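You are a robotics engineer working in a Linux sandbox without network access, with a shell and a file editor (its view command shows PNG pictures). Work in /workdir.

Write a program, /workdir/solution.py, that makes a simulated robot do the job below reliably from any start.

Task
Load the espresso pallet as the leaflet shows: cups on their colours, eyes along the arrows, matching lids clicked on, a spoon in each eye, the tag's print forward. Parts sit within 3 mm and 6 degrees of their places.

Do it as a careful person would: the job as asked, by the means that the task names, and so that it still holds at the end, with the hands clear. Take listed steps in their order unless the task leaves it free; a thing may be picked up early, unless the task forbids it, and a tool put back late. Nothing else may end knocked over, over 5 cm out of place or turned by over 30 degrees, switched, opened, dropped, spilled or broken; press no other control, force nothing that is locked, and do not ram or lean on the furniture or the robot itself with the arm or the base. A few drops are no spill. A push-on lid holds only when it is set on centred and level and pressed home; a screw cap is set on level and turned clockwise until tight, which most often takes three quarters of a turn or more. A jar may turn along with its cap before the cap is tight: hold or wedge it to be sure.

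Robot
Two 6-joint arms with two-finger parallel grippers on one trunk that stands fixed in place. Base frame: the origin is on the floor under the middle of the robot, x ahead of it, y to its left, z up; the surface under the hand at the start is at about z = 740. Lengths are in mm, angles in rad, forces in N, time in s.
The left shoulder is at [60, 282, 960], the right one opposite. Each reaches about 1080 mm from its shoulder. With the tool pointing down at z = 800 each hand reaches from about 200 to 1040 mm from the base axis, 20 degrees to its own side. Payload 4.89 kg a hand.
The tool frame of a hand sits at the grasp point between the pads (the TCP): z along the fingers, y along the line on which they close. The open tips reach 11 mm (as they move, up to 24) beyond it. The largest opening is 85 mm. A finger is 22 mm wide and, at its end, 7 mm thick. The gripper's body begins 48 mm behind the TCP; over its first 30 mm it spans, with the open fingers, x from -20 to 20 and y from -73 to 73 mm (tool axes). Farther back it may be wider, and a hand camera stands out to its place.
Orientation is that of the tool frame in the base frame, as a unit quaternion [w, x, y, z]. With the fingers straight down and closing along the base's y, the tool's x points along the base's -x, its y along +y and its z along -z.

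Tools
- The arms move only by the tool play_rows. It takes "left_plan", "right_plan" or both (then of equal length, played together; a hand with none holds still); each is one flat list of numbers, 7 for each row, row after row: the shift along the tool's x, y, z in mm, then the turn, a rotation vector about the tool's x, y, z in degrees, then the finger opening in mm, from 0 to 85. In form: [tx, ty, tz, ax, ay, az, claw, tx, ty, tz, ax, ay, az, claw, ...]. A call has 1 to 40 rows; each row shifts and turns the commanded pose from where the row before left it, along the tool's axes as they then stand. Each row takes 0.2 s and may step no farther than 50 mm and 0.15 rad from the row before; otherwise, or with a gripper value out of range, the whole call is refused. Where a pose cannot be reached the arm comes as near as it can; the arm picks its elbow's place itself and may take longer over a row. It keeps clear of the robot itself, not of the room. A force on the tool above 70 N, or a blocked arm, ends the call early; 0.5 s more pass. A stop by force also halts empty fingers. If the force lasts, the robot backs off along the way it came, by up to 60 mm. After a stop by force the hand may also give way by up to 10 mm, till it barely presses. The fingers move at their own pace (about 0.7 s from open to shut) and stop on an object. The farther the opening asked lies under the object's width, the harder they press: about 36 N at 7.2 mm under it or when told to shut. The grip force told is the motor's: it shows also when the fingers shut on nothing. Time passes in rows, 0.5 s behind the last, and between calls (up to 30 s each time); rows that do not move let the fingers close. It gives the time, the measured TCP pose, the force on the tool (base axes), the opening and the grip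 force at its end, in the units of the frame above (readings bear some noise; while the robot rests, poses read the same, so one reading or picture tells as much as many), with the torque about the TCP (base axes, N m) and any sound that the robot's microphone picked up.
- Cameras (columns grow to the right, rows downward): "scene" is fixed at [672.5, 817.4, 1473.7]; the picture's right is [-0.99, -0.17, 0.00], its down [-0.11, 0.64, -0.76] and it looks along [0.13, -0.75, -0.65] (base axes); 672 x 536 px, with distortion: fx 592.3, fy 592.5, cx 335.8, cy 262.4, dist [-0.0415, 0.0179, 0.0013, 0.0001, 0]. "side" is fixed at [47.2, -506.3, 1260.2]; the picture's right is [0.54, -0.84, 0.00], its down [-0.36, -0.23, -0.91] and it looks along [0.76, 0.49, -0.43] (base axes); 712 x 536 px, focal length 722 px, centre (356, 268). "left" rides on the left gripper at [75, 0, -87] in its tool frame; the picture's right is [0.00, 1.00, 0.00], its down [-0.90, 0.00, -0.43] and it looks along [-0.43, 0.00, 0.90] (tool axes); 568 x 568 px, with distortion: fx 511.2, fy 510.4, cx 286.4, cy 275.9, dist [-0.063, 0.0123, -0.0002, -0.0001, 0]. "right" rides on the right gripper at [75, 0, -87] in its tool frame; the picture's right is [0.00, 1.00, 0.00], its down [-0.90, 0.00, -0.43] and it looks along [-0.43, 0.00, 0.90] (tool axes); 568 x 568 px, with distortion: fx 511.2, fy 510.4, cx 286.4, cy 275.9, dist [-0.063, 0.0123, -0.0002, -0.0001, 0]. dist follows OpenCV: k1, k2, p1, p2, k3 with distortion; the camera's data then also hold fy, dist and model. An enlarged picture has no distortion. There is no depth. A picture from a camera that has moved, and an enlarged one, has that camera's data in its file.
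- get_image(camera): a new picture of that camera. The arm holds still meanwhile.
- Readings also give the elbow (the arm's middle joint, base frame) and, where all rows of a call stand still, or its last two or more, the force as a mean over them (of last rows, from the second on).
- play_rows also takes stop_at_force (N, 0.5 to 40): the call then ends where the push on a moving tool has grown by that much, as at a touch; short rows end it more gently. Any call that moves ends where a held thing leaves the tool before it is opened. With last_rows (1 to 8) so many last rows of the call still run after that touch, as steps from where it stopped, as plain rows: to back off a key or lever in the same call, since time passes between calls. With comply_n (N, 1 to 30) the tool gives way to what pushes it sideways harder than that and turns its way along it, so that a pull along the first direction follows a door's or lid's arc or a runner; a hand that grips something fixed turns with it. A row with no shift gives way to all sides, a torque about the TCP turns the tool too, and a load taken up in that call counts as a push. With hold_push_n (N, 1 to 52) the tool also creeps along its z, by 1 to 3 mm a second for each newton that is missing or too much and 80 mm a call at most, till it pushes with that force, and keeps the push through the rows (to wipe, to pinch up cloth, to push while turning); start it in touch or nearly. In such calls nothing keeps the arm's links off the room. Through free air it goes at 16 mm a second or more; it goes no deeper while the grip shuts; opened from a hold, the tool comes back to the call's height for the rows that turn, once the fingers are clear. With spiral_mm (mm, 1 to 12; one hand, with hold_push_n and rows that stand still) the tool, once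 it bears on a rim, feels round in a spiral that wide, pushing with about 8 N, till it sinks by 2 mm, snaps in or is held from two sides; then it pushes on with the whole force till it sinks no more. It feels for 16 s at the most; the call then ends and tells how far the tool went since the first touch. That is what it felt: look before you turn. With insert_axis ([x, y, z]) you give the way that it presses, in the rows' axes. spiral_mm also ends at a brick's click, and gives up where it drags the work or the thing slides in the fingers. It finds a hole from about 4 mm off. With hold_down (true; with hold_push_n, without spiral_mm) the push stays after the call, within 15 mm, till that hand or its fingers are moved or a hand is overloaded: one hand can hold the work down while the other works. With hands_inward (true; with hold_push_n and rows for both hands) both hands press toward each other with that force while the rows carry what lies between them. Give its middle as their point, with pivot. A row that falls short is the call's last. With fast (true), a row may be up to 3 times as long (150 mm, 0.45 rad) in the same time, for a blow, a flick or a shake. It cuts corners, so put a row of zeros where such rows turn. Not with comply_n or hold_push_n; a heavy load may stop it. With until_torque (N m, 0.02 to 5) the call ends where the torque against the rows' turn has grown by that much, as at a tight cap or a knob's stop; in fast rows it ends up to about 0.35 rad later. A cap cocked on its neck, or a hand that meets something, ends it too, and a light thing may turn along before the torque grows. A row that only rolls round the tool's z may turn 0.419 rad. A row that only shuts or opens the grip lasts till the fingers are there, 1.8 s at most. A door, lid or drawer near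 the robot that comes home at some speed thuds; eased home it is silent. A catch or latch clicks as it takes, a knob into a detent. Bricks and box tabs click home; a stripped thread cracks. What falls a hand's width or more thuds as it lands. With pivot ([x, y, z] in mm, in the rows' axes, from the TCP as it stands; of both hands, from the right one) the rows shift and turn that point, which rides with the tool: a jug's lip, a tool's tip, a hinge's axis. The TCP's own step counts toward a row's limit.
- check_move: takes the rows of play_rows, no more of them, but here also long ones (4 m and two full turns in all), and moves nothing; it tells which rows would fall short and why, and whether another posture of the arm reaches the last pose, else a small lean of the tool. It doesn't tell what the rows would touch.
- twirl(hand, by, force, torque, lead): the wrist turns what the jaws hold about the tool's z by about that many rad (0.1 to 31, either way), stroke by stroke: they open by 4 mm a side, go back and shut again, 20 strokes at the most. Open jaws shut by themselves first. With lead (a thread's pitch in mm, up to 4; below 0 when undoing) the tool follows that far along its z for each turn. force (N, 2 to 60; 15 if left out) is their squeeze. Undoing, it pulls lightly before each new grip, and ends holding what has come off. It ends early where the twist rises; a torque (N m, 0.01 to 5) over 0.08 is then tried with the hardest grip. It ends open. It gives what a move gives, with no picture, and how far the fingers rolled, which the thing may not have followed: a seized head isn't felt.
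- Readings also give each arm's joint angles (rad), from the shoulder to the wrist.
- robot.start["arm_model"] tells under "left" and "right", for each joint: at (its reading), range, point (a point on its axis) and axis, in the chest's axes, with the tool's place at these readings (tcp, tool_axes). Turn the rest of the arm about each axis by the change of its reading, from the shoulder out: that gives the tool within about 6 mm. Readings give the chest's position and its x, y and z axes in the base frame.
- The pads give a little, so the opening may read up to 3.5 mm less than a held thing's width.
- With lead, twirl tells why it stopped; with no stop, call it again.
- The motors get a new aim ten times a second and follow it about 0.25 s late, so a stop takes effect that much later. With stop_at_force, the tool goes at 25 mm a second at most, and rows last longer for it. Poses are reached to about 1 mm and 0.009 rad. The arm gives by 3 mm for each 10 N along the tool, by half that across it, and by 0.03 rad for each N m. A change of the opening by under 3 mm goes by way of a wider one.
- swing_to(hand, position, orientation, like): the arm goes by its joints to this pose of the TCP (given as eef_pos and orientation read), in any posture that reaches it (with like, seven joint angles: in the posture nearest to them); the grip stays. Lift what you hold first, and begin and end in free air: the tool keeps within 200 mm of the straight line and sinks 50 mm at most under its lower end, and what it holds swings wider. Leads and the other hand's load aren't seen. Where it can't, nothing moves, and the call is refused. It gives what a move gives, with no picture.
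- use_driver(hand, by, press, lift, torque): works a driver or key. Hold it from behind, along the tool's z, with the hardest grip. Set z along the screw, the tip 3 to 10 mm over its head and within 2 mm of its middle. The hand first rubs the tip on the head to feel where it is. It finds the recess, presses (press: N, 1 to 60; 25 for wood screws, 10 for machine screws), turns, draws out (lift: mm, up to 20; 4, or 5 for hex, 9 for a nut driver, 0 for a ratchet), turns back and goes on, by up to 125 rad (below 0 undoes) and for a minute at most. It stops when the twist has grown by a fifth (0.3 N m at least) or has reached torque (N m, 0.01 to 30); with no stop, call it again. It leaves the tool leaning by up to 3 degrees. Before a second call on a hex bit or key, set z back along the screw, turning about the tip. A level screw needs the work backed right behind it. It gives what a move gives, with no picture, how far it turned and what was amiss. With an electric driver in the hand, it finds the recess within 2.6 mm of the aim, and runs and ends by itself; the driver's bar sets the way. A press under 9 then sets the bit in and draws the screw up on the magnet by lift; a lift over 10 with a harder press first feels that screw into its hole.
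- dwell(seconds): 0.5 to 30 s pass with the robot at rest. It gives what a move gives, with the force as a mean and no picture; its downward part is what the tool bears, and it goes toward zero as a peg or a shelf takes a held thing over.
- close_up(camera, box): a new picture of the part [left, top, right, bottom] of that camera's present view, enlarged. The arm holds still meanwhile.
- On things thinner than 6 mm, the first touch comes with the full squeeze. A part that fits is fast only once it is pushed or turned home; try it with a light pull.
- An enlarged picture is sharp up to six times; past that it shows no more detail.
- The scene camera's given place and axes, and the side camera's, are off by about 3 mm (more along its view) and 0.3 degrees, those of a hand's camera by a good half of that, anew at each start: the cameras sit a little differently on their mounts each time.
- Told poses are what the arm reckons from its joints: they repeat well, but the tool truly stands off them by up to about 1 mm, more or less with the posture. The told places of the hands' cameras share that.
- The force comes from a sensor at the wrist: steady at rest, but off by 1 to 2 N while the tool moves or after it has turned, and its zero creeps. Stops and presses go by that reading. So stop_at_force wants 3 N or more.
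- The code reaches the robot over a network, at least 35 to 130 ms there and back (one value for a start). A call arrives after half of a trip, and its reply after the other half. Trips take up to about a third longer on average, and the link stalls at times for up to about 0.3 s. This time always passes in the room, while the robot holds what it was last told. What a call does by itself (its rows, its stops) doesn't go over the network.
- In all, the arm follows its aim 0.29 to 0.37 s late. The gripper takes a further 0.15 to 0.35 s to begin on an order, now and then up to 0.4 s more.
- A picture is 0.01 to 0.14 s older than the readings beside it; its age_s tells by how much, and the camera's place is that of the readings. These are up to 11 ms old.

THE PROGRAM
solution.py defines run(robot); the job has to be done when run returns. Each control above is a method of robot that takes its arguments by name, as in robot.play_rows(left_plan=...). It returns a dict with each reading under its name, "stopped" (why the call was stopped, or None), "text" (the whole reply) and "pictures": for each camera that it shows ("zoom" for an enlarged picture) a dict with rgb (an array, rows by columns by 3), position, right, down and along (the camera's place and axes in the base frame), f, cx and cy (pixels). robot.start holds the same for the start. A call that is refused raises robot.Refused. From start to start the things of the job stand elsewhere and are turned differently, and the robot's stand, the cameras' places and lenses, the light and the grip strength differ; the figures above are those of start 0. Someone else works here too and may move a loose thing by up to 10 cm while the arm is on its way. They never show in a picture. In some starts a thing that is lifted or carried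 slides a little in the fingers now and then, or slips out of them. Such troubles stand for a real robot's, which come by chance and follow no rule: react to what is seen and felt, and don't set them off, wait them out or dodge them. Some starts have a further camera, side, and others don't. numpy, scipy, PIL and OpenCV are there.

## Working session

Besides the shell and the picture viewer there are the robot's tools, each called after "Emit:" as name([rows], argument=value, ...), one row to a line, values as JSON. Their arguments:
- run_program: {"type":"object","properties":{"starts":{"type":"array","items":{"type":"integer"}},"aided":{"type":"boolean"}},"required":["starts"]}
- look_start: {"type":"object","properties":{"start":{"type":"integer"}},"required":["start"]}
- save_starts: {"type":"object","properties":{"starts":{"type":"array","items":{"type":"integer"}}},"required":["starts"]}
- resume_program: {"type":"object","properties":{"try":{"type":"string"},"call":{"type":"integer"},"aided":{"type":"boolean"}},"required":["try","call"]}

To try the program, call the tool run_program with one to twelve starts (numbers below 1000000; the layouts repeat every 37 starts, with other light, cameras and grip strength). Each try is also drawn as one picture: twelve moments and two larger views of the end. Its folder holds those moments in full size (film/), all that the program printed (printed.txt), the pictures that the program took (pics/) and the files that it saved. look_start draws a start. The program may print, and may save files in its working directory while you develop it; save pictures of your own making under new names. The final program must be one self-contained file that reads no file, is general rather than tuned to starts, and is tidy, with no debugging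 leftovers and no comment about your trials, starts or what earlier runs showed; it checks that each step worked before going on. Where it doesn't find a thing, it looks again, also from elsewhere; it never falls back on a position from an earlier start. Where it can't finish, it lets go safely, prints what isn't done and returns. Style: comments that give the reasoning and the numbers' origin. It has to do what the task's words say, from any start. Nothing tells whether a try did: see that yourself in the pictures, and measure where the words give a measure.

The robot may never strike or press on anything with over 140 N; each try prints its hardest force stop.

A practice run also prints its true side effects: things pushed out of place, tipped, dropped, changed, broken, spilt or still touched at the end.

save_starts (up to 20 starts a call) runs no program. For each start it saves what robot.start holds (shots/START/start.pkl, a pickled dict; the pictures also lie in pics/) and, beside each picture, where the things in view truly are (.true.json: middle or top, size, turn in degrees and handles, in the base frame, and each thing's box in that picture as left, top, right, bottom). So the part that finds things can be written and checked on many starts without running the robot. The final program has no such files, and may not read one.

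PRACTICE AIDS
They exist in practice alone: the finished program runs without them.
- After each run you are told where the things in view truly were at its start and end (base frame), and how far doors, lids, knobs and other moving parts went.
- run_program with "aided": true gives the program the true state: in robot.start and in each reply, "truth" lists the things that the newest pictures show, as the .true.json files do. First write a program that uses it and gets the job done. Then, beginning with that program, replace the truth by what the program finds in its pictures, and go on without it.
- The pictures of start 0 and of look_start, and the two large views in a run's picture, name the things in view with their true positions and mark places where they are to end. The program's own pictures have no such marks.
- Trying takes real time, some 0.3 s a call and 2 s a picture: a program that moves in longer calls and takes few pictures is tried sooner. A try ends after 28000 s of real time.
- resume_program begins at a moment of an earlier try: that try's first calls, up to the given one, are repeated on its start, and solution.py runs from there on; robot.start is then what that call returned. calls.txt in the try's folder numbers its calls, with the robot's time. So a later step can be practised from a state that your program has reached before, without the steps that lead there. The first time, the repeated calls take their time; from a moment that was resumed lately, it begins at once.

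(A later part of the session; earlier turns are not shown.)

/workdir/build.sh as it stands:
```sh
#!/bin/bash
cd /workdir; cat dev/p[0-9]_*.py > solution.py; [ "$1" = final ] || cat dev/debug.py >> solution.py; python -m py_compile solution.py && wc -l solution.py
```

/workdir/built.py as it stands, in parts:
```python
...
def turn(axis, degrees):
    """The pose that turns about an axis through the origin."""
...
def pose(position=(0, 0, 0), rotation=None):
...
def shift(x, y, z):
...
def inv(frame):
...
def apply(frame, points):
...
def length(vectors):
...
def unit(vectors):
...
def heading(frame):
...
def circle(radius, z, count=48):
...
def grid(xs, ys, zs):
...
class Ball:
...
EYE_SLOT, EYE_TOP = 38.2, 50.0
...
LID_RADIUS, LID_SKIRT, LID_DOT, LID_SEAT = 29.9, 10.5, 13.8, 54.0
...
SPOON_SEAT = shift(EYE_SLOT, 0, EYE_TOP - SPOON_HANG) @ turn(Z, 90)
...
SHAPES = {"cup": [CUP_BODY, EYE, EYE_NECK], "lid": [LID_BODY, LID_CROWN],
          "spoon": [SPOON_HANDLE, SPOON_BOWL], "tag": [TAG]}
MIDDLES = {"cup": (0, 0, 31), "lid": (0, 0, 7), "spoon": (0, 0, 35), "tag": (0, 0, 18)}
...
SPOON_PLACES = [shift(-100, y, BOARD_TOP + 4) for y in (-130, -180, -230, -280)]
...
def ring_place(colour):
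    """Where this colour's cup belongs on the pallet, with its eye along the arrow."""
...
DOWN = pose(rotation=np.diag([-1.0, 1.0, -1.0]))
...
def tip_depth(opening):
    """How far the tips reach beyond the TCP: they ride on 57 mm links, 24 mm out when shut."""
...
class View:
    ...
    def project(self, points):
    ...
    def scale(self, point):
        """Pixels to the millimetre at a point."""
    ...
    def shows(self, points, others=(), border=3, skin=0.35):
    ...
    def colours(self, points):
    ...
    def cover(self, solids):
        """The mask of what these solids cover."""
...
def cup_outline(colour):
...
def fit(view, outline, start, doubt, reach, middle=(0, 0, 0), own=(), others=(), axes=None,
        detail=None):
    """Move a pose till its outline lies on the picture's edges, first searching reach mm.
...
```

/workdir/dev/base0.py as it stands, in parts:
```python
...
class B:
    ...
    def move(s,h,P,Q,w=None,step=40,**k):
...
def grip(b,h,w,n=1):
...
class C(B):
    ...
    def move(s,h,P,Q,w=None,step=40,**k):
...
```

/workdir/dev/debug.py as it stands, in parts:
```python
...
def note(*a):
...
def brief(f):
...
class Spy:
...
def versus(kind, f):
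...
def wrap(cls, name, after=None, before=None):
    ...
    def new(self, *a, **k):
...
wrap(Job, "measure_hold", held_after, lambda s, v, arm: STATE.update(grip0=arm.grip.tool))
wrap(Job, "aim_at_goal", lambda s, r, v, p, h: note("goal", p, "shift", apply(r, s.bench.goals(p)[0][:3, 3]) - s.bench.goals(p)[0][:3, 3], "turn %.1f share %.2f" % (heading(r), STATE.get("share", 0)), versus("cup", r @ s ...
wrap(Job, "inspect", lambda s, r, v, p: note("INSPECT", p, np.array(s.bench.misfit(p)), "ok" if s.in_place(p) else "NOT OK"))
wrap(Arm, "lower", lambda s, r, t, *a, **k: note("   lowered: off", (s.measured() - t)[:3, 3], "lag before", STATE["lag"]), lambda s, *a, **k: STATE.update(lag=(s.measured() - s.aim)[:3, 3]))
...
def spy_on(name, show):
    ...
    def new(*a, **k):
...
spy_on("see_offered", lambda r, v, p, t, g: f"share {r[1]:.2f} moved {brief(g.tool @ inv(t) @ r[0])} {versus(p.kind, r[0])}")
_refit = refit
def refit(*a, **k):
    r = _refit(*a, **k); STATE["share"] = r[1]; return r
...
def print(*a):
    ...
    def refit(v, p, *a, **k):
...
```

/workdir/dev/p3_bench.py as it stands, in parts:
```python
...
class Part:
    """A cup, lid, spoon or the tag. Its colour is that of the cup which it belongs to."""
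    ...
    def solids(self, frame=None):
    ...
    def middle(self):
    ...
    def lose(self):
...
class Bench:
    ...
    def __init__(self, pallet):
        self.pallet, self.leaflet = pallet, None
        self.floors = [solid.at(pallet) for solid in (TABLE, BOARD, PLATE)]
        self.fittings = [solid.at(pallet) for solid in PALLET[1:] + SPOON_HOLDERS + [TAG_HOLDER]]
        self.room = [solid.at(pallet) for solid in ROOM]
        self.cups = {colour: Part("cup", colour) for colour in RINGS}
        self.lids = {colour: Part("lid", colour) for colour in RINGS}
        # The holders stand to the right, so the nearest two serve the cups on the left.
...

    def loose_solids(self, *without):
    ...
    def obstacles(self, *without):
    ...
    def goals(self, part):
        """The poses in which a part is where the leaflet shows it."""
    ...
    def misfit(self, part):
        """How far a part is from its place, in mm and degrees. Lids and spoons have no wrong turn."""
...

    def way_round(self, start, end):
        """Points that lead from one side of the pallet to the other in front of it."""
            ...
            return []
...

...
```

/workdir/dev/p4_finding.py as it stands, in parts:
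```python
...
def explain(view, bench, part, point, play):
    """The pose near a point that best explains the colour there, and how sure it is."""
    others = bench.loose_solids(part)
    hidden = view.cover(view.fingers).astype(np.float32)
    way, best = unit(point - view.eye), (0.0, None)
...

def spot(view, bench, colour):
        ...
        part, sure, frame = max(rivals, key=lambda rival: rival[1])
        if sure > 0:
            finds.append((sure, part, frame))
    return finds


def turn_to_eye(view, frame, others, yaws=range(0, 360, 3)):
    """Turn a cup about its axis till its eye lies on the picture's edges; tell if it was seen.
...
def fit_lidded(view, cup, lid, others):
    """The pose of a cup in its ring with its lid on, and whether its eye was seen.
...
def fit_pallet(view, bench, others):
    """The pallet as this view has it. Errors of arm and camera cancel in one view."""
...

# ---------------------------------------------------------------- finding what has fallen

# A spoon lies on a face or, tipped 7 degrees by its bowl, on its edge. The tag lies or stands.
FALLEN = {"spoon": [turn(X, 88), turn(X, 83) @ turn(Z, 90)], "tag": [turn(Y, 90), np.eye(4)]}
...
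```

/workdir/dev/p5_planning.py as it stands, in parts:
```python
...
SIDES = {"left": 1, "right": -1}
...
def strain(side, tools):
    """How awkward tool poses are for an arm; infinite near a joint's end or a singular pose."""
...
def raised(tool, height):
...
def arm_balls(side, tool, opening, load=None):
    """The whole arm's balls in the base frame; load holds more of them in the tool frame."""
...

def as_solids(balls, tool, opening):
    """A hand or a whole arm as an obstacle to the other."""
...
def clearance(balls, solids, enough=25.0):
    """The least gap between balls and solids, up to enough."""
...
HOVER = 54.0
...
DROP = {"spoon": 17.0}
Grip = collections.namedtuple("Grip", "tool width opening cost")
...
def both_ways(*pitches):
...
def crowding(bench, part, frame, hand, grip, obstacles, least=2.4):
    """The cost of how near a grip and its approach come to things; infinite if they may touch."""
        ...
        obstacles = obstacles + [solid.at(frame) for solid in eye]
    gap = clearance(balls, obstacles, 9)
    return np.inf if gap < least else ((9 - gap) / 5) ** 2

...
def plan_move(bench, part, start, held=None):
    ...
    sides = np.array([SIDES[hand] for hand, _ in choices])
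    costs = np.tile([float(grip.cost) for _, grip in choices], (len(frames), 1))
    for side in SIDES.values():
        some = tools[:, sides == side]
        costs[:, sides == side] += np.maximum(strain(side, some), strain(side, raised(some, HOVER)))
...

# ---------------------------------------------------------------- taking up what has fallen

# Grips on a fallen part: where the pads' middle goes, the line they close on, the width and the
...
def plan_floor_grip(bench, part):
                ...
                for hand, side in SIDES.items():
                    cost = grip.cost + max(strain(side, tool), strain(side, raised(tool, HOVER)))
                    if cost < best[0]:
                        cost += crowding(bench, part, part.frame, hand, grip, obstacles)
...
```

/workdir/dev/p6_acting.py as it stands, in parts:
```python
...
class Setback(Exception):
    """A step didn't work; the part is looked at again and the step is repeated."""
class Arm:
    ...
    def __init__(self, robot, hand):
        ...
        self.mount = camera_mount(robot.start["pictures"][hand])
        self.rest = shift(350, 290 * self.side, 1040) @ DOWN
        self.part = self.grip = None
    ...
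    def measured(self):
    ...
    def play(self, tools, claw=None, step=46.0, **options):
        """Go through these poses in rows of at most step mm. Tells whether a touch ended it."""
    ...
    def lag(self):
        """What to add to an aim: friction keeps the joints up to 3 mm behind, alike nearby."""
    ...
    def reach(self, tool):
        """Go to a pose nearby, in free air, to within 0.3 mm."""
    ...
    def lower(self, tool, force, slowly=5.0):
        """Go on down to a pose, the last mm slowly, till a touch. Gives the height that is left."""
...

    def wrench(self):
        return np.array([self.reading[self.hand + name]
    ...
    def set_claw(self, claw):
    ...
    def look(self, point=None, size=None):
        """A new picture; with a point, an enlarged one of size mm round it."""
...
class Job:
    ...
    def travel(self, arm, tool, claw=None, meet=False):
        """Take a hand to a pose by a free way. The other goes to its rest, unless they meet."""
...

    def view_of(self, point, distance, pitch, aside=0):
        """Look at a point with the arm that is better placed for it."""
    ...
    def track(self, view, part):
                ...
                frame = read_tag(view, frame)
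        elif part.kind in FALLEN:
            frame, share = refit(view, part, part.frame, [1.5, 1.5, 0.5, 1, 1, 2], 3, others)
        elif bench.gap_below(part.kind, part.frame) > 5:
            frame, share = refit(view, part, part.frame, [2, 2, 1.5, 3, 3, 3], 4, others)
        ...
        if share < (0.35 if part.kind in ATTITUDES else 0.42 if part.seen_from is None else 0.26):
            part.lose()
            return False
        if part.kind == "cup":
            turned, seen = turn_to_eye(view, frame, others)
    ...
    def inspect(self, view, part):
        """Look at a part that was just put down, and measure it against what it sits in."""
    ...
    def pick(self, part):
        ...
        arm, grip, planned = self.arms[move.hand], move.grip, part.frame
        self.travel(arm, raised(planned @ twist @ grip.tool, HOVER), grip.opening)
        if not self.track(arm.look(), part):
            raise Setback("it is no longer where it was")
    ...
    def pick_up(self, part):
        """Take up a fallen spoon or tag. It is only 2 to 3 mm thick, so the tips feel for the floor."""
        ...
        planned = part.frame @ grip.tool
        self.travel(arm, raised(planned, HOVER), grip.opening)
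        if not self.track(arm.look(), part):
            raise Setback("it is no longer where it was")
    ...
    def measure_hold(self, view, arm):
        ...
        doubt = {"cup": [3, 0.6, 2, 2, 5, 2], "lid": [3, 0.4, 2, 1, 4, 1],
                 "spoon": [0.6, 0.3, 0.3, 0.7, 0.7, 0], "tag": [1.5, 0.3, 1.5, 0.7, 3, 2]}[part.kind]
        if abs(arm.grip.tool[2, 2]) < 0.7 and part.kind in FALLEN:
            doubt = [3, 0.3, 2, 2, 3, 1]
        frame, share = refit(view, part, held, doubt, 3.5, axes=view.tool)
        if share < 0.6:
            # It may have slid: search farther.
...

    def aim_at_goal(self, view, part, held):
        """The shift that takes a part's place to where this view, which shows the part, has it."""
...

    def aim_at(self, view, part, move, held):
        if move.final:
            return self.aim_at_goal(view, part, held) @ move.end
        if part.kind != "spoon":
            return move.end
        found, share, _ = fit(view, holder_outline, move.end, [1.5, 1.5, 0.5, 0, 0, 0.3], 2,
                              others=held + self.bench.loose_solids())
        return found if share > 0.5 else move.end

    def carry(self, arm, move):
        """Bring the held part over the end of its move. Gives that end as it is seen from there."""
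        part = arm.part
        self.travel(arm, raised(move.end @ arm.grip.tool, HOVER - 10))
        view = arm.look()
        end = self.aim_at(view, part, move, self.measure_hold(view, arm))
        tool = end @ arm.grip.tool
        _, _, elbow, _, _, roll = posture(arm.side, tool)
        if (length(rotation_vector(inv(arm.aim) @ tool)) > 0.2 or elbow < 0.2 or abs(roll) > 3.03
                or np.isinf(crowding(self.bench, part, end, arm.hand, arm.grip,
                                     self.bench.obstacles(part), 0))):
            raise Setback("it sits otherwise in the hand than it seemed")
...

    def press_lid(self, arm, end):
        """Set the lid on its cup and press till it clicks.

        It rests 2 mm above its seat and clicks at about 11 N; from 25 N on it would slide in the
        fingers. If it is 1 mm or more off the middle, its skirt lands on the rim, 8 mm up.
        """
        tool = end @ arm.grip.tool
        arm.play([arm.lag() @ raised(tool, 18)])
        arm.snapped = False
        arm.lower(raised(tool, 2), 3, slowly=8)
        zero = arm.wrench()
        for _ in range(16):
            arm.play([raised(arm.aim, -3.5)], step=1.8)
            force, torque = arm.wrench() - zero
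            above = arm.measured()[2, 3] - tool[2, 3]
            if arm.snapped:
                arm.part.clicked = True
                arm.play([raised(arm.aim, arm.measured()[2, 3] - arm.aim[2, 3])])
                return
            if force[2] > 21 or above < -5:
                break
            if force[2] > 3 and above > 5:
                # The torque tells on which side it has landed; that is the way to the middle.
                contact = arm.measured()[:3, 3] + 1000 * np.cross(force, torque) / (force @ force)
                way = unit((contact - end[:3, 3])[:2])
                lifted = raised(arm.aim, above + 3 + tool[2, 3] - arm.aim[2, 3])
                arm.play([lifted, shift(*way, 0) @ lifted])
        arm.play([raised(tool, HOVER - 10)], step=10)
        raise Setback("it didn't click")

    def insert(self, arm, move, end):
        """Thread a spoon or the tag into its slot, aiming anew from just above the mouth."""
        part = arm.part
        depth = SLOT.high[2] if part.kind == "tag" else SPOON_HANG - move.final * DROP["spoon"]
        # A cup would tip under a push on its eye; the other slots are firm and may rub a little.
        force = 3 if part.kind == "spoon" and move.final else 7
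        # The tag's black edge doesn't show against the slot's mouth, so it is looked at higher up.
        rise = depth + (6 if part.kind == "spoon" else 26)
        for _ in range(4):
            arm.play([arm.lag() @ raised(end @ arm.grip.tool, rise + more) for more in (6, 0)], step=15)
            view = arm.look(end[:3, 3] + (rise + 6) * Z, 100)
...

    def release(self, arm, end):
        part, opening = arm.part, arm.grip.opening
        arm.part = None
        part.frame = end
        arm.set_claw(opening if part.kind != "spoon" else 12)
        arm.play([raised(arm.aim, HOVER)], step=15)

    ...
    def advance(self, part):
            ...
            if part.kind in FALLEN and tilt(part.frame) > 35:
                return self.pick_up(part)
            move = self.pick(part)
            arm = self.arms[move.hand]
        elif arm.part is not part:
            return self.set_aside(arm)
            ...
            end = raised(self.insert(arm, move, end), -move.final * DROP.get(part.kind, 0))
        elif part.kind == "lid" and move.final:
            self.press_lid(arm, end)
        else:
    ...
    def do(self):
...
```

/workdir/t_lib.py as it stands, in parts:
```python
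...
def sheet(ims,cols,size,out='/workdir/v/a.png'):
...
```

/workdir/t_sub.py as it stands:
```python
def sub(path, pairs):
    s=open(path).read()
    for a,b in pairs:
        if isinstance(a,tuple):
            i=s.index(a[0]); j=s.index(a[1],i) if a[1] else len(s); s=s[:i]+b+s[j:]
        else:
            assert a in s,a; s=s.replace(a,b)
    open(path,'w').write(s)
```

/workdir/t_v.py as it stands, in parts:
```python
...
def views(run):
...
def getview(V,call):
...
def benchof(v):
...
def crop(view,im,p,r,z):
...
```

View /workdir/v/a.png

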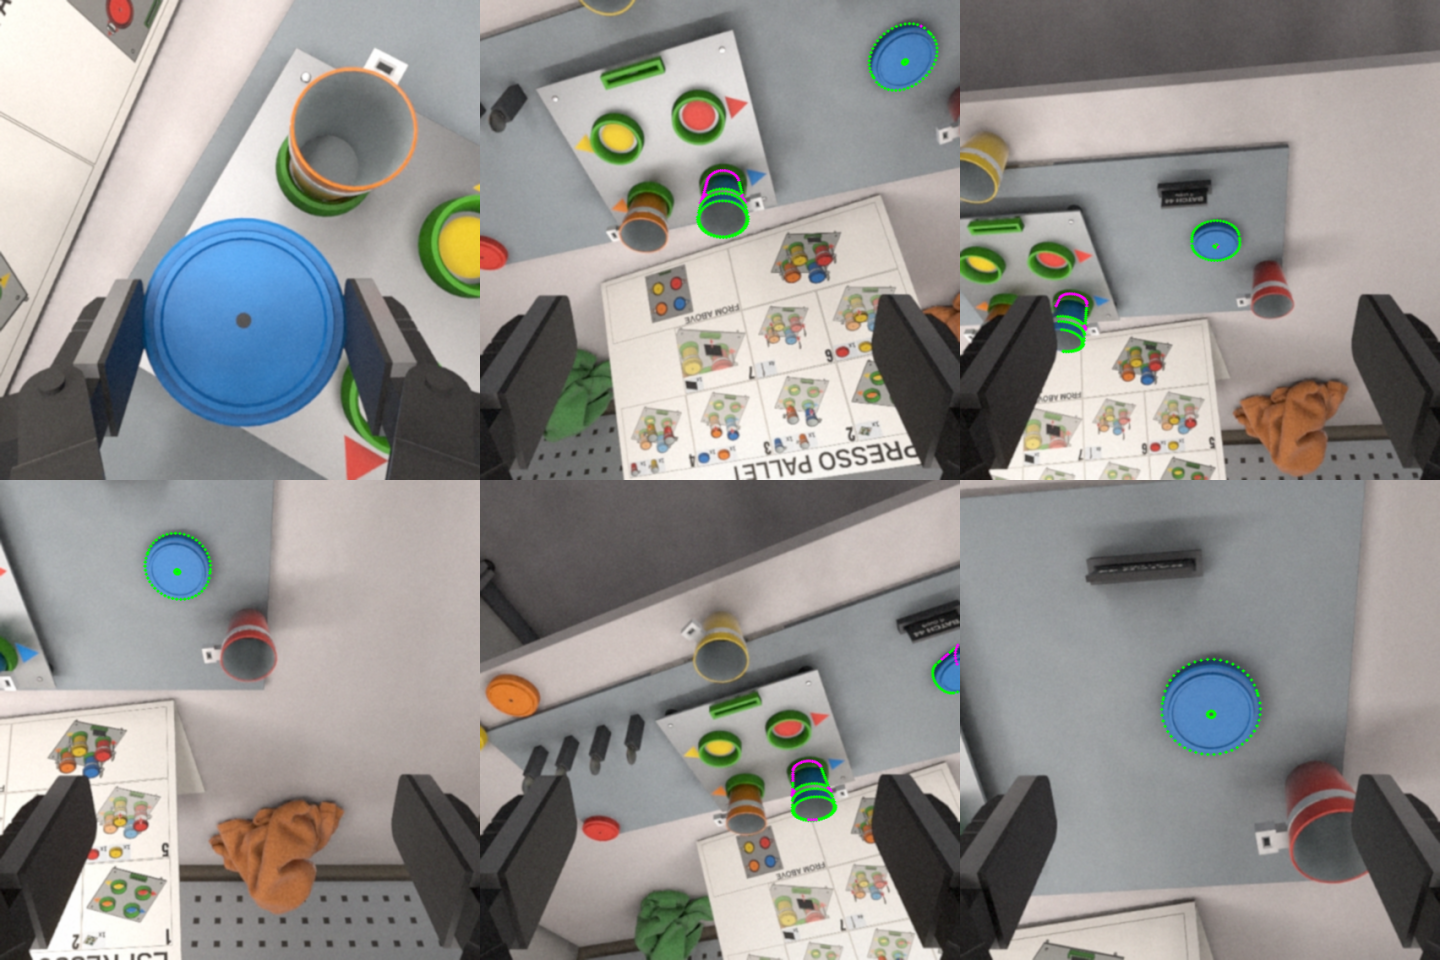

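```bash
cd /workdir && cat > e1.py <<'E'
from t_sub import sub
sub('dev/p3_bench.py',[
('''        self.pallet, self.leaflet = pallet, None
''','''        self.pallet, self.leaflet = pallet, None
        # The sides and tool poses that were tried since a part was last put down.
        self.tried = []
'''),
('''    def way_round(self''','''    def wariness(self, sides, tools):
        """The cost of tool poses that have failed more than once, so that plans turn to others."""
        repeats = sum((sides == side) & (length(tools[..., :3, 3] - tool[:3, 3]) < 15)
                      & ((tools[..., :3, :3] * tool[:3, :3]).sum((-1, -2)) > 2.9)
                      for side, tool in self.tried)
        return 2.5 * np.maximum(repeats - 1, 0)

    def way_round(self'''),
])
sub('dev/p4_finding.py',[
('''    others = bench.loose_solids(part)
    hidden = view.cover(view.fingers).astype''','''    others = bench.fittings + bench.loose_solids(part)
    hidden = view.cover(view.fingers).astype'''),
('''        if sure > 0:
            finds.append((sure, part, frame))
''','''        if sure > 0:
            # Half a lid may pass for a cup, and a place that proved empty gives way to others.
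            whole = view.shows(apply(frame, MIDDLES[part.kind]), border=20 * scale)[0]
            refuted = part.missed is not None and length(frame[:3, 3] - part.missed) < 20
            finds.append((sure * (1 if whole and not refuted else 0.7), part, frame))
'''),
('''# ---------------------------------------------------------------- finding what has fallen
''','''def see_eye(view, bench, colour, more=()):
    """The pose of a lidded cup, refined so as to suit its eye rather than its lid."""
    cup, lid = bench.cups[colour], bench.lids[colour]
    others = bench.obstacles(cup, lid) + list(more)
    frame, seen = fit_lidded(view, cup, lid, others)
    found, _, _ = fit(view, eye_outline, frame, [0.4, 0.4, 0, 0, 0, 1], 0.8,
                      own=SHAPES["cup"], others=others + lid.solids())
    return found if seen else frame, seen


def in_slot(view, bench, spoon, frame, more=()):
    """A spoon's pose moved to where this view has the holder or the eye that goes with it."""
    place = min((bench.pallet @ place for place in SPOON_PLACES),
                key=lambda place: length((place - frame)[:3, 3]))
    if length((place - frame)[:3, 3]) < 10:
        slot, share, _ = fit(view, holder_outline, place, [1.5, 1.5, 0.5, 0, 0, 0.3], 2,
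                             others=bench.loose_solids() + list(more))
        slot = slot if share > 0.5 else place
    else:
        place, = bench.goals(spoon)
        slot = see_eye(view, bench, spoon.colour, more)[0] @ SPOON_SEAT
    return slot @ turn(Z, heading(inv(place) @ frame))


def to_tip(view, frame):
    """A held spoon's pose, moved along its flat side till the handle ends where it is seen to.

    The camera sees only the handle's narrow side. Its long edges say nothing of this move, and
    the slot behind its end offers stronger edges than the end does. So this walks down the
    handle and takes the first change of colour.
    """
    eye = apply(inv(frame), view.eye)
    side, zs = 3 * np.sign(eye[0]), np.arange(12, -10, -0.25)
    root = np.sqrt(view.colours(apply(frame, grid([side], [-0.4, 0, 0.4, -2.2, 2.2], zs))) + 0.01)
    inner, beside = root.reshape(5, -1, 3)[:3].mean(0), root.reshape(5, -1, 3)[3:]
    change = length(inner[6:] - inner[:-6])
    steps = np.flatnonzero((change[1:-1] > 0.04) & (change[1:-1] >= np.maximum(change[:-2], change[2:])))
    # Against a ground of its own grey the handle doesn't show, and a change is the ground's.
    if not len(steps) or length(beside - inner)[:, max(steps[0] - 8, 0):steps[0] + 1].mean() < 0.03:
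        return frame
    z = zs[steps[0] + 4]
    return frame @ shift((eye[0] - side) * z / (z - eye[2]), 0, 0)


# ---------------------------------------------------------------- finding what has fallen
'''),
])
sub('dev/p5_planning.py',[
('''def as_solids(balls, tool, opening):''','''def rest_pose(side):
    """Where a hand waits: drawn back, and on the right clear of the wall."""
    return shift(*((300, 350) if side > 0 else (330, -305)), 1040) @ DOWN


@functools.lru_cache(None)
def resting_arm(side):
    """An arm at its rest as an obstacle, with 20 mm to spare."""
    balls = arm_balls(side, rest_pose(side), 85)
    return [Ball(*ball) for ball in balls[balls[:, 3] > 0] + (0, 0, 0, 20)]


def as_solids(balls, tool, opening):'''),
('''    gap = clearance(balls, obstacles, 9)
''','''    gap = clearance(balls, obstacles + resting_arm(-SIDES[hand]), 9)
'''),
('''    costs = np.tile([float(grip.cost) for _, grip in choices], (len(frames), 1))
''','''    costs = np.tile([float(grip.cost) for _, grip in choices], (len(frames), 1))
    costs += bench.wariness(sides, tools)
'''),
('''                    cost = grip.cost + max(strain(side, tool), strain(side, raised(tool, HOVER)))
''','''                    cost = (grip.cost + bench.wariness(side, tool)
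                            + max(strain(side, tool), strain(side, raised(tool, HOVER))))
'''),
('''# ---------------------------------------------------------------- taking up what has fallen
''','''def plan_press(bench, lid):
    """The best hand and tool pose for pressing on the middle of a lid with shut fingers."""
    presses = [Grip(turn(Z, azimuth) @ shift(0, 0, LID_DOT) @ turn(Y, -pitch) @ DOWN
                    @ shift(-11 * np.sign(pitch), 0, -tip_depth(0)), 0, 0, 0)
               for azimuth in range(0, 360, 45) for pitch in both_ways(15, 30, 40)]
    options = [(strain(side, lid.frame @ press.tool) + strain(side, raised(lid.frame @ press.tool, HOVER))
                + crowding(bench, lid, lid.frame, hand, press, bench.obstacles(lid)), hand, press.tool)
               for hand, side in SIDES.items() for press in presses]
    return min(options, key=lambda option: option[0])[1:]


# ---------------------------------------------------------------- taking up what has fallen
'''),
])
sub('dev/p6_acting.py',[
('shift(350, 290 * self.side, 1040) @ DOWN','rest_pose(self.side)'),
('''        elif part.kind in FALLEN:
            frame, share = refit(view, part, part.frame, [1.5, 1.5, 0.5, 1, 1, 2], 3, others)
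''','''        elif part.kind == "spoon":
            # It shows little but its edge, so its slot tells best where it is.
            frame, share = refit(view, part, in_slot(view, bench, part, part.frame),
                                 [0.1, 0.3, 0.5, 0.5, 0.2, 2], 2, others)
        elif part.kind == "tag":
            frame, share = refit(view, part, part.frame, [1.5, 1.5, 0.5, 1, 1, 2], 3, others)
'''),
('''            part.lose()
            return False
''','''            part.missed = part.frame[:3, 3]
            part.lose()
            return False
'''),
('''        self.travel(arm, raised(planned @ twist @ grip.tool, HOVER), grip.opening)
''','''        self.approach(arm, planned @ twist @ grip.tool, HOVER, grip.opening)
'''),
('''        self.travel(arm, raised(planned, HOVER), grip.opening)
''','''        self.approach(arm, planned, HOVER, grip.opening)
'''),
('''        self.travel(arm, raised(move.end @ arm.grip.tool, HOVER - 10))
''','''        self.approach(arm, move.end @ arm.grip.tool, HOVER - 10)
'''),
('''    def view_of(self''','''    def approach(self, arm, tool, height, claw=None):
        """Go to stand above a pose, and note it: should the step fail again, plans will avoid it."""
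        self.bench.tried.append((arm.side, tool))
        self.travel(arm, raised(tool, height), claw)

    def view_of(self'''),
('''        frame, share = refit(view, part, held, doubt, 3.5, axes=view.tool)
''','''        elif part.kind == "spoon":
            held = to_tip(view, refit(view, part, held, [0, 0.3, 0, 0.7, 0, 0], 3.5, axes=view.tool)[0])
            doubt = [0.1, 0.3, 0, 0.7, 0, 0]
        frame, share = refit(view, part, held, doubt, 3.5, axes=view.tool)
'''),
('''                 "spoon": [0.6, 0.3, 0.3, 0.7, 0.7, 0], "tag": [1.5, 0.3, 1.5, 0.7, 3, 2]}[part.kind]''',
'''                 "spoon": [0.1, 0.3, 0, 0.7, 0, 0], "tag": [1.5, 0.3, 1.5, 0.7, 3, 2]}[part.kind]'''),
('''            doubt = [0.1, 0.3, 0, 0.7, 0, 0]
''',''),
('[0, 0.3, 0, 0.7, 0, 0], 3.5, axes=view.tool)[0])','doubt, 3.5, axes=view.tool)[0])'),
(('    def aim_at_goal(self','    def carry(self'),'''    def aim_at(self, view, part, move, held):
        """A move's end as this view has it. It shows the part too, so the camera's errors cancel."""
        bench = self.bench
        if part.kind == "spoon":
            return raised(in_slot(view, bench, part, move.end, held), move.final * DROP["spoon"])
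        if not move.final:
            return move.end
        if part.kind == "lid":
            cup = bench.cups[part.colour]
            frame, share, count = fit(view, cup_outline(cup.colour), cup.frame, [1.5, 1.5, 0, 0, 0, 0], 3,
                                      own=SHAPES["cup"], others=bench.obstacles(cup) + held)
            # A leaning hand's lid may hide the whole cup; then the pallet has to do.
            if count > 25 and share > 0.4:
                return frame @ inv(cup.frame) @ move.end
            if count > 60 and share < 0.25:
                cup.lose()
                raise Setback("its cup isn't in its place")
        return fit_pallet(view, bench, bench.loose_solids() + held) @ inv(bench.pallet) @ move.end

'''),
(('    def press_lid(self','    def insert(self'),'''    def press_lid(self, arm, end):
        """Set the lid on its cup and press till it clicks, or till it slides in the fingers.

        It rests 2 mm above its seat and clicks at 11 to 16 N; the grip bears 11 to 25 N. If it
        is 1 mm or more off the middle, its skirt lands on the rim, 8 mm up.
        """
        tool = end @ arm.grip.tool
        arm.play([arm.lag() @ raised(tool, 18)])
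        arm.snapped = False
        arm.lower(raised(tool, 2), 3, slowly=8)
        zero = arm.wrench()
        for _ in range(16):
            arm.play([raised(arm.aim, -3.5)], step=1.8)
            force, torque = arm.wrench() - zero
            above = arm.measured()[2, 3] - tool[2, 3]
            if arm.snapped or above < -3.5 or (force[2] > 21 and above < 4):
                arm.part.clicked = arm.snapped
                return arm.ease()
            if force[2] > 21:
                break
            if force[2] > 3 and above > 5:
                # The torque tells on which side it has landed; that is the way to the middle.
                contact = arm.measured()[:3, 3] + 1000 * np.cross(force, torque) / (force @ force)
                way = unit((contact - end[:3, 3])[:2])
                lifted = raised(arm.aim, above + 3 + tool[2, 3] - arm.aim[2, 3])
                arm.play([lifted, shift(*way, 0) @ lifted])
        arm.play([raised(tool, HOVER - 10)], step=10)
        raise Setback("it doesn't go over the rim")

    def press_home(self, lid):
        """Press a lid that sits on its cup with the shut fingers, which needs no friction."""
        hand, press = plan_press(self.bench, lid)
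        arm, tool = self.arms[hand], lid.frame @ press
        self.approach(arm, tool, HOVER, 0)
        arm.snapped = False
        arm.lower(raised(tool, 2), 3)
        zero = arm.wrench()[0, 2]
        for _ in range(12):
            if not arm.snapped and arm.wrench()[0, 2] - zero < 28:
                arm.play([raised(arm.aim, -3)], step=1.5)
        # A lid that bears 28 N at the height of its seat was home already.
        seat = self.bench.goals(lid)[0] @ press
        lid.clicked = arm.snapped or abs(arm.measured()[2, 3] - seat[2, 3]) < 1
        arm.play([raised(tool, HOVER)], 70, step=15)
        self.inspect(arm.look(), lid)

'''),
('''        for _ in range(4):
            arm.play([arm.lag() @ raised(end @ arm.grip.tool, rise''','''        # One picture can't tell a slide along the fingers from one across them, so later tries
        # feel to either side.
        for aside in (0, 0, 2.2, -2.2):
            arm.play([arm.lag() @ raised(end @ arm.grip.tool, rise'''),
('''            tool = end @ arm.grip.tool
            arm.reach(raised(tool, depth + 3))''','''            tool = end @ shift(aside, 0, 0) @ arm.grip.tool
            arm.reach(raised(tool, depth + 3))'''),
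('''    def release(self, arm, end):''','''    def true_up(self, arm):
        """Lid and spoon may turn the light cup. Turn it back by the spoon that is in its eye."""
        bench, spoon = self.bench, arm.part
        for _ in range(3):
            view = arm.look()
            held = spoon.solids(view.tool @ inv(arm.grip.tool))
            cup, seen = see_eye(view, bench, spoon.colour, held)
            place = fit_pallet(view, bench, bench.loose_solids() + held) @ ring_place(spoon.colour)
            off = apply(inv(place) @ cup, EYE_SLOT * X)[1]
            if not seen or abs(off) < 1.2:
                return
            arm.reach(pose(-np.clip(off, -4, 4) * place[:3, 1]) @ arm.measured())

    def release(self, arm, end):'''),
('''        part.frame = end
        arm.set_claw(''','''        part.frame = end
        self.bench.tried.clear()
        arm.set_claw('''),
('''                return self.pick_up(part)
''','''                return self.pick_up(part)
            if part.kind == "lid" and self.bench.misfit(part) < (4.5, 6):
                return self.press_home(part)
'''),
('''        elif part.kind == "lid" and move.final:
''','''            if part.kind == "spoon" and move.final:
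                self.true_up(arm)
        elif part.kind == "lid" and move.final:
'''),
('''    def wrench(self):''','''    def ease(self):
        """Stop pressing down, but stay in place."""
        self.play([raised(self.aim, (self.measured() - self.aim)[2, 3])])

    def wrench(self):'''),
('self.bench.misfit(part) < (4.5, 6)','np.less(self.bench.misfit(part), (4.5, 6)).all()'),
])
sub('dev/debug.py',[
(('wrap(Job, "aim_at_goal"','wrap(Job, "inspect"'),'''wrap(Job, "aim_at", lambda s, r, v, p, m, h: note("goal", p, "shift", (r - m.end)[:3, 3], "turn %.1f" % heading(r @ inv(m.end)), versus("cup", r @ inv(m.end) @ s.bench.cups[p.colour].frame) if p.kind in ("lid", "spoon") and m.final else ""))
'''),
('_refit = refit\n','''spy_on("to_tip", lambda r, v, f: "%.1f" % (inv(f) @ r)[0, 3])
spy_on("see_eye", lambda r, v, b, c, *a: f"{r[1]} {brief(r[0])} {versus('cup', r[0])}")
_refit = refit
'''),
])
E
python e1.py && ./build.sh && export OMP_NUM_THREADS=1 OPENBLAS_NUM_THREADS=1 && cat > t_tip.py <<'E'
from t_v import *
import re
old=[];new=[];pk=[]
for r in sorted(glob.glob('runs/020_*')+glob.glob('runs/010_*')):
    run=os.path.basename(r); V=views(run); out=[]
    for c,v in V.items():
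        if v['held'] and 'spoon' in v['held'][0]:
            view,_=getview(V,c); p=Part('spoon'); held=view.tool@inv(v['held'][1][0]); d=[0.1,0.3,0,0.7,0,0]
            f0=refit(view,p,held,d,3.5,axes=view.tool)[0]
            t=min([t for t in v['truth'] if t['name']=='tasting spoon'],key=lambda t:length(np.array(t['centre'])-apply(f0,(0,0,35))))
            es=[(apply(to_tip(view,f0@shift(dx,0,0)),(0,0,35))-t['centre'])[0] for dx in (0,-2,2)]
            e0=apply(f0,(0,0,35))-t['centre']
            old.append(e0[0]); new.append(es)
            out.append(f"{c}{'z' if v['zoom'] else ''}:{e0[0]:.1f}>{es[0]:.1f}"+(f"({es[1]:.1f},{es[2]:.1f})" if np.ptp(es)>.6 else '')+(f"dz{e0[2]:.0f}" if abs(e0[2])>1.7 else ''))
    print(run[4:],' '.join(out))
print(np.mean(old),np.std(old),np.mean(new,0),np.std(new,0))
E
python t_tip.py
```

```text
2404 solution.py
start37 202:-0.3>1.7 204z:0.1>5.9(7.9,2.4) 221:-1.3>1.0(1.0,-1.4) 223z:-1.1>0.9 241:-0.4>1.7 243z:-0.2>5.1(2.5,5.2)
start38 164:0.3>-3.2(-0.9,-3.2) 166z:0.4>-2.0 185:0.5>1.1 187z:0.0>3.5 205:0.1>-0.6 207z:-0.2>-0.3 224:-0.3>1.9 226z:0.6>5.6 243:0.6>1.5 245z:1.3>1.4Traceback (most recent call last):
  File "/workdir/t_tip.py", line 5, in <module>
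    run=os.path.basename(r); V=views(run); out=[]
                               ~~~~~^^^^^
  File "/workdir/t_v.py", line 4, in views
    vs=pickle.load(open(f'/workdir/runs/{run}/views.pkl','rb'))
                   ~~~~^^^^^^^^^^^^^^^^^^^^^^^^^^^^^^^^^^^^^^^
FileNotFoundError: [Errno 2] No such file or directory: '/workdir/runs/010_start40/views.pkl'
```

```bash
cd /workdir && export OMP_NUM_THREADS=1 OPENBLAS_NUM_THREADS=1 && cat > t_tip2.py <<'E'
from t_v import *
ims=[]
for run,cs in (('010_start37',(202,204,241,243)),('010_start38',(164,166,187,226)),('020_start78',(229,231)),('020_start92',(224,226))):
    V=views(run)
    for c in cs:
        view,v=getview(V,c); p=Part('spoon'); held=view.tool@inv(v['held'][1][0]); d=[0.1,0.3,0,0.7,0,0]
        f=refit(view,p,held,d,3.5,axes=view.tool)[0]
        z=16/view.scale(f[:3,3])
        im=cv2.resize((view.image**.8*255).astype(np.uint8),None,fx=z,fy=z,interpolation=cv2.INTER_CUBIC)
        g=to_tip(view,f)
        for fr,col in ((f,(255,0,0)),(g,(0,255,0))):
            s=3*np.sign(apply(inv(fr),view.eye)[0])
            for y in (-2.5,2.5): cv2.circle(im,tuple(((view.project(apply(fr,(s,y,0)))+.5)*z).astype(int)),3,col,-1)
        ims.append(crop(view,im,apply(f,(0,0,3)),10,z))
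sheet(ims,4,320)
E
python t_tip2.py
```

```text
(no output)
```

View /workdir/v/a.png

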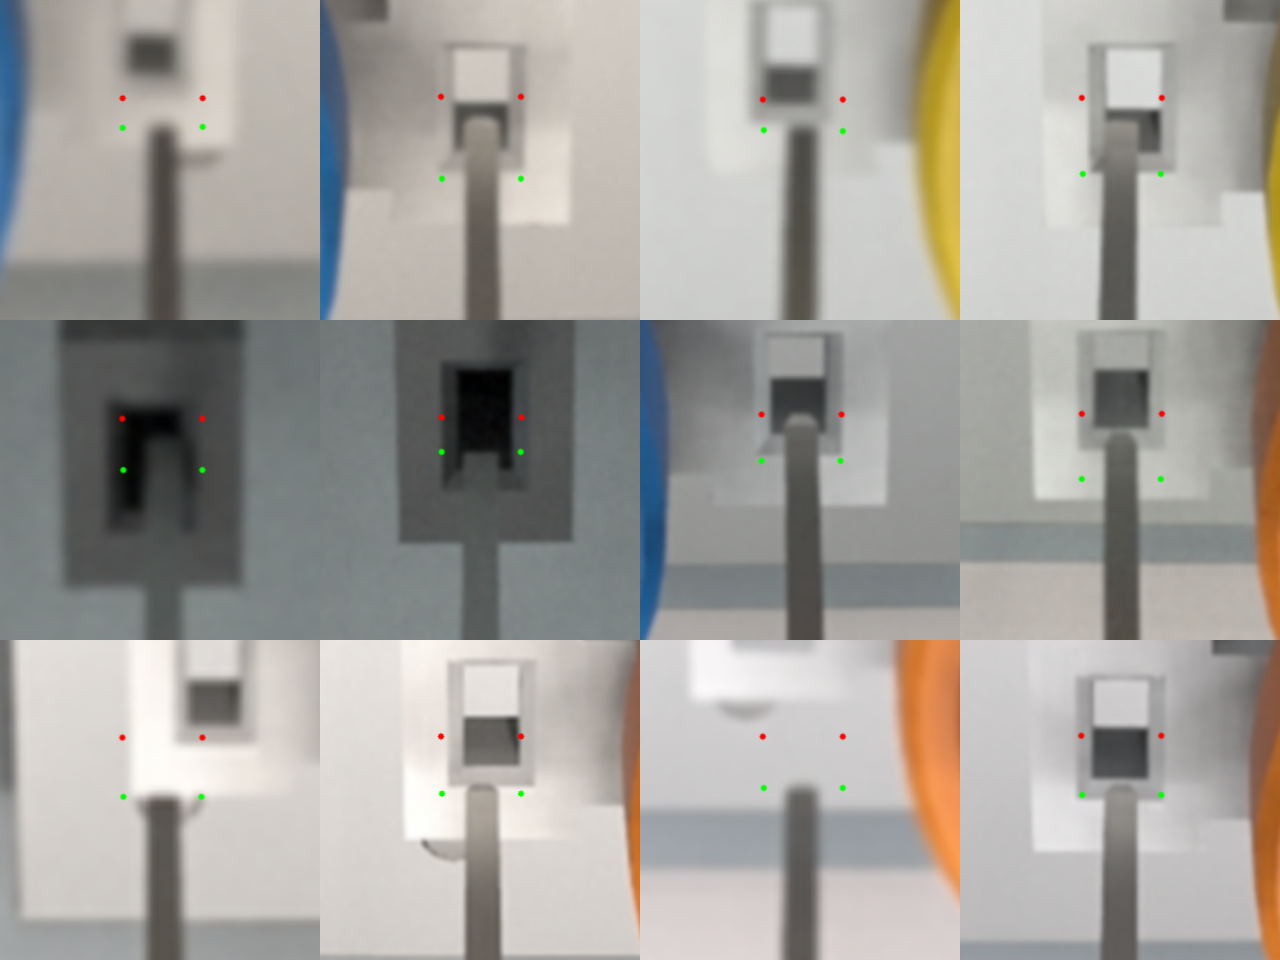

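```bash
cd /workdir && cat > e1.py <<'E'
from t_sub import sub
sub('dev/p4_finding.py',[
(('def to_tip(view','# ---------------------------------------------------------------- finding what has'),
'''def to_tip(view, frame):
    """A held spoon's pose, moved along its flat side till the handle ends where it is seen to.

    The camera sees only the handle's narrow side. Its long edges say nothing of this move, and
    the slot behind its end offers stronger edges than the end does. So this walks down the
    handle and takes the first clear change of colour.
    """
    eye = apply(inv(frame), view.eye)
    side, zs = 3 * np.sign(eye[0]), np.arange(14, -8, -0.25)
    points = apply(frame, grid([side], [-0.3, 0, 0.3, -2.2, 2.2], zs))
    root = np.sqrt(view.colours(points) + 0.01).reshape(5, -1, 3)
    inner = root[:3].mean(0)
    change, contrast = length(inner[8:] - inner[:-8]), length(root[3:] - inner).mean(0)
    for k in range(8, len(change) - 1):
        if change[k] > max(0.06, 0.4 * contrast[k], change[k - 1], change[k + 1]):
            # Against a ground of its own grey the handle doesn't show; the change is the ground's.
            if contrast[k - 8:k].min() < 0.06:
                break
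            # The line of sight touches the end, which is a half circle.
            touch = np.array([side, 0, zs[k + 4] - 3])
            normal = unit(np.cross(Y, eye - touch - 3 * Z)) * np.sign(side)
            return frame @ shift((normal @ touch - 3) / normal[0], 0, 0)
    return frame


'''),
])
E
python e1.py; export OMP_NUM_THREADS=1 OPENBLAS_NUM_THREADS=1 && cat > t_tip.py <<'E'
from t_v import *
import re
old=[];new=[];pk=[]
for r in sorted(glob.glob('runs/020_*/views.pkl')+glob.glob('runs/010_*/views.pkl')):
    run=r.split('/')[1]; V=views(run); out=[]
    for c,v in V.items():
        if v['held'] and 'spoon' in v['held'][0] and not v['zoom'] and abs(v['held'][1][0][2,2])>.7:
            view,_=getview(V,c); p=Part('spoon'); held=view.tool@inv(v['held'][1][0]); d=[0.1,0.3,0,0.7,0,0]
            f0=refit(view,p,held,d,3.5,axes=view.tool)[0]; b=benchof(v)
            t=min([t for t in v['truth'] if t['name']=='tasting spoon'],key=lambda t:length(np.array(t['centre'])-apply(f0,(0,0,35))))
            col=v['held'][0].split()[0]; ce=0
            if length((b.cups[col].frame@SPOON_SEAT-f0)[:2,3])<10:
                cf=see_eye(view,b,col,p.solids(f0))[0]; cc=apply(cf,(9,0,31))
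                ce=min([cc-t['centre'] for t in v['truth'] if t['name']=='espresso cup'],key=length)[0]
            sg=-np.sign(view.tool[0,0])
            gs=[to_tip(view,f0@shift(dx,0,0)) for dx in (0,-2,2)]
            es=[sg*((apply(g,(0,0,35))-t['centre'])[0]-ce) for g in gs]
            e0=apply(f0,(0,0,35))-t['centre']; e0[0]=sg*(e0[0]-ce)
            if abs(e0[2])<1.7 and gs[0] is not f0: old.append(e0[0]); new.append(es)
            out.append(f"{c}:{e0[0]:.1f}>{es[0]:.1f}"+(f"({es[1]:.1f},{es[2]:.1f})" if np.ptp(es)>.6 else '')+(f"dz{e0[2]:.0f}" if abs(e0[2])>1.7 else ''))
    print(run[4:],' '.join(out))
print(np.mean(old),np.std(old),np.median(new,0),np.std(new,0))
E
python t_tip.py
```

```text
start37 202:-0.8>0.2 221:-2.0>-0.7 241:-0.8>0.2
start38 164:-0.3>-0.2 185:-0.7>-1.5 205:0.6>0.6 224:-1.3>-0.5 243:0.0>-0.2
start44 162:-1.3>-0.7(-5.4,-0.7) 181:-1.4>0.1 200:-3.7>-0.7(-5.7,-0.7) 219:-2.9>-0.8
start45 222:-0.4>0.2 241:-0.3>-2.9(1.7,-2.9) 261:-0.1>0.5 280:-1.2>-0.3
start48 180:-1.4>-0.1 199:-0.4>0.5 219:-0.7>-0.0 238:0.1>0.6
start54 176:0.1>1.4dz-3 201:-0.8>-0.4 229:-0.3>0.8
start104 181:-1.3>-0.4 200:-0.2>1.0 220:1.8>0.8 239:1.3>0.3
start78 190:0.3>0.1 209:-0.2>-1.0 229:-3.1>-0.1(-5.1,-0.0) 247:-1.5>0.2(-3.5,0.2)
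start79 231:0.7>-0.4 251:-2.7>-0.5 270:-1.7>0.8(0.8,-3.7) 289:-0.1>0.4 309:-1.0>-0.8
start83 205:0.7>0.5 224:0.3>0.9 244:-0.5>0.1 263:-0.1>0.0
start84 161:-0.1>0.4(-2.1,1.9) 180:-0.7>0.5(-2.7,0.5) 197:-0.9>0.4 216:0.7>0.9
start87 187:-1.5>0.7 206:-1.4>-2.0 226:0.6>0.7 243:-0.2>-0.1
start89 183:1.0>1.0(-2.1,3.0) 202:1.6>-1.8(-1.8,3.6) 221:0.7>0.2 266:1.6>1.0 286:0.6>0.2
start92 186:0.5>0.1 205:0.1>0.4 224:-2.5>-0.2 255:-1.7>0.8(-0.5,0.7)
start93 137:0.3>0.6 156:-1.3>-2.0(-0.5,-0.5) 176:1.1>0.4
start94 237:1.0>1.0(3.0,-1.0) 256:0.2>1.7 275:-0.2>-0.6dz3 292:-0.8>-0.6(-2.8,1.2) 311:-0.3>0.7
start95 178:-0.1>-2.2(-2.3,1.9)dz2 197:-1.3>0.8(-3.3,0.9) 215:-1.3>0.3 234:-0.5>0.1
start97 180:0.3>0.7 199:-0.7>-1.5 219:0.0>-0.5 238:1.1>-0.4
-0.4429819736660972 1.124199384316554 [0.16 0.01 0.14] [0.82 1.54 1.05]
```

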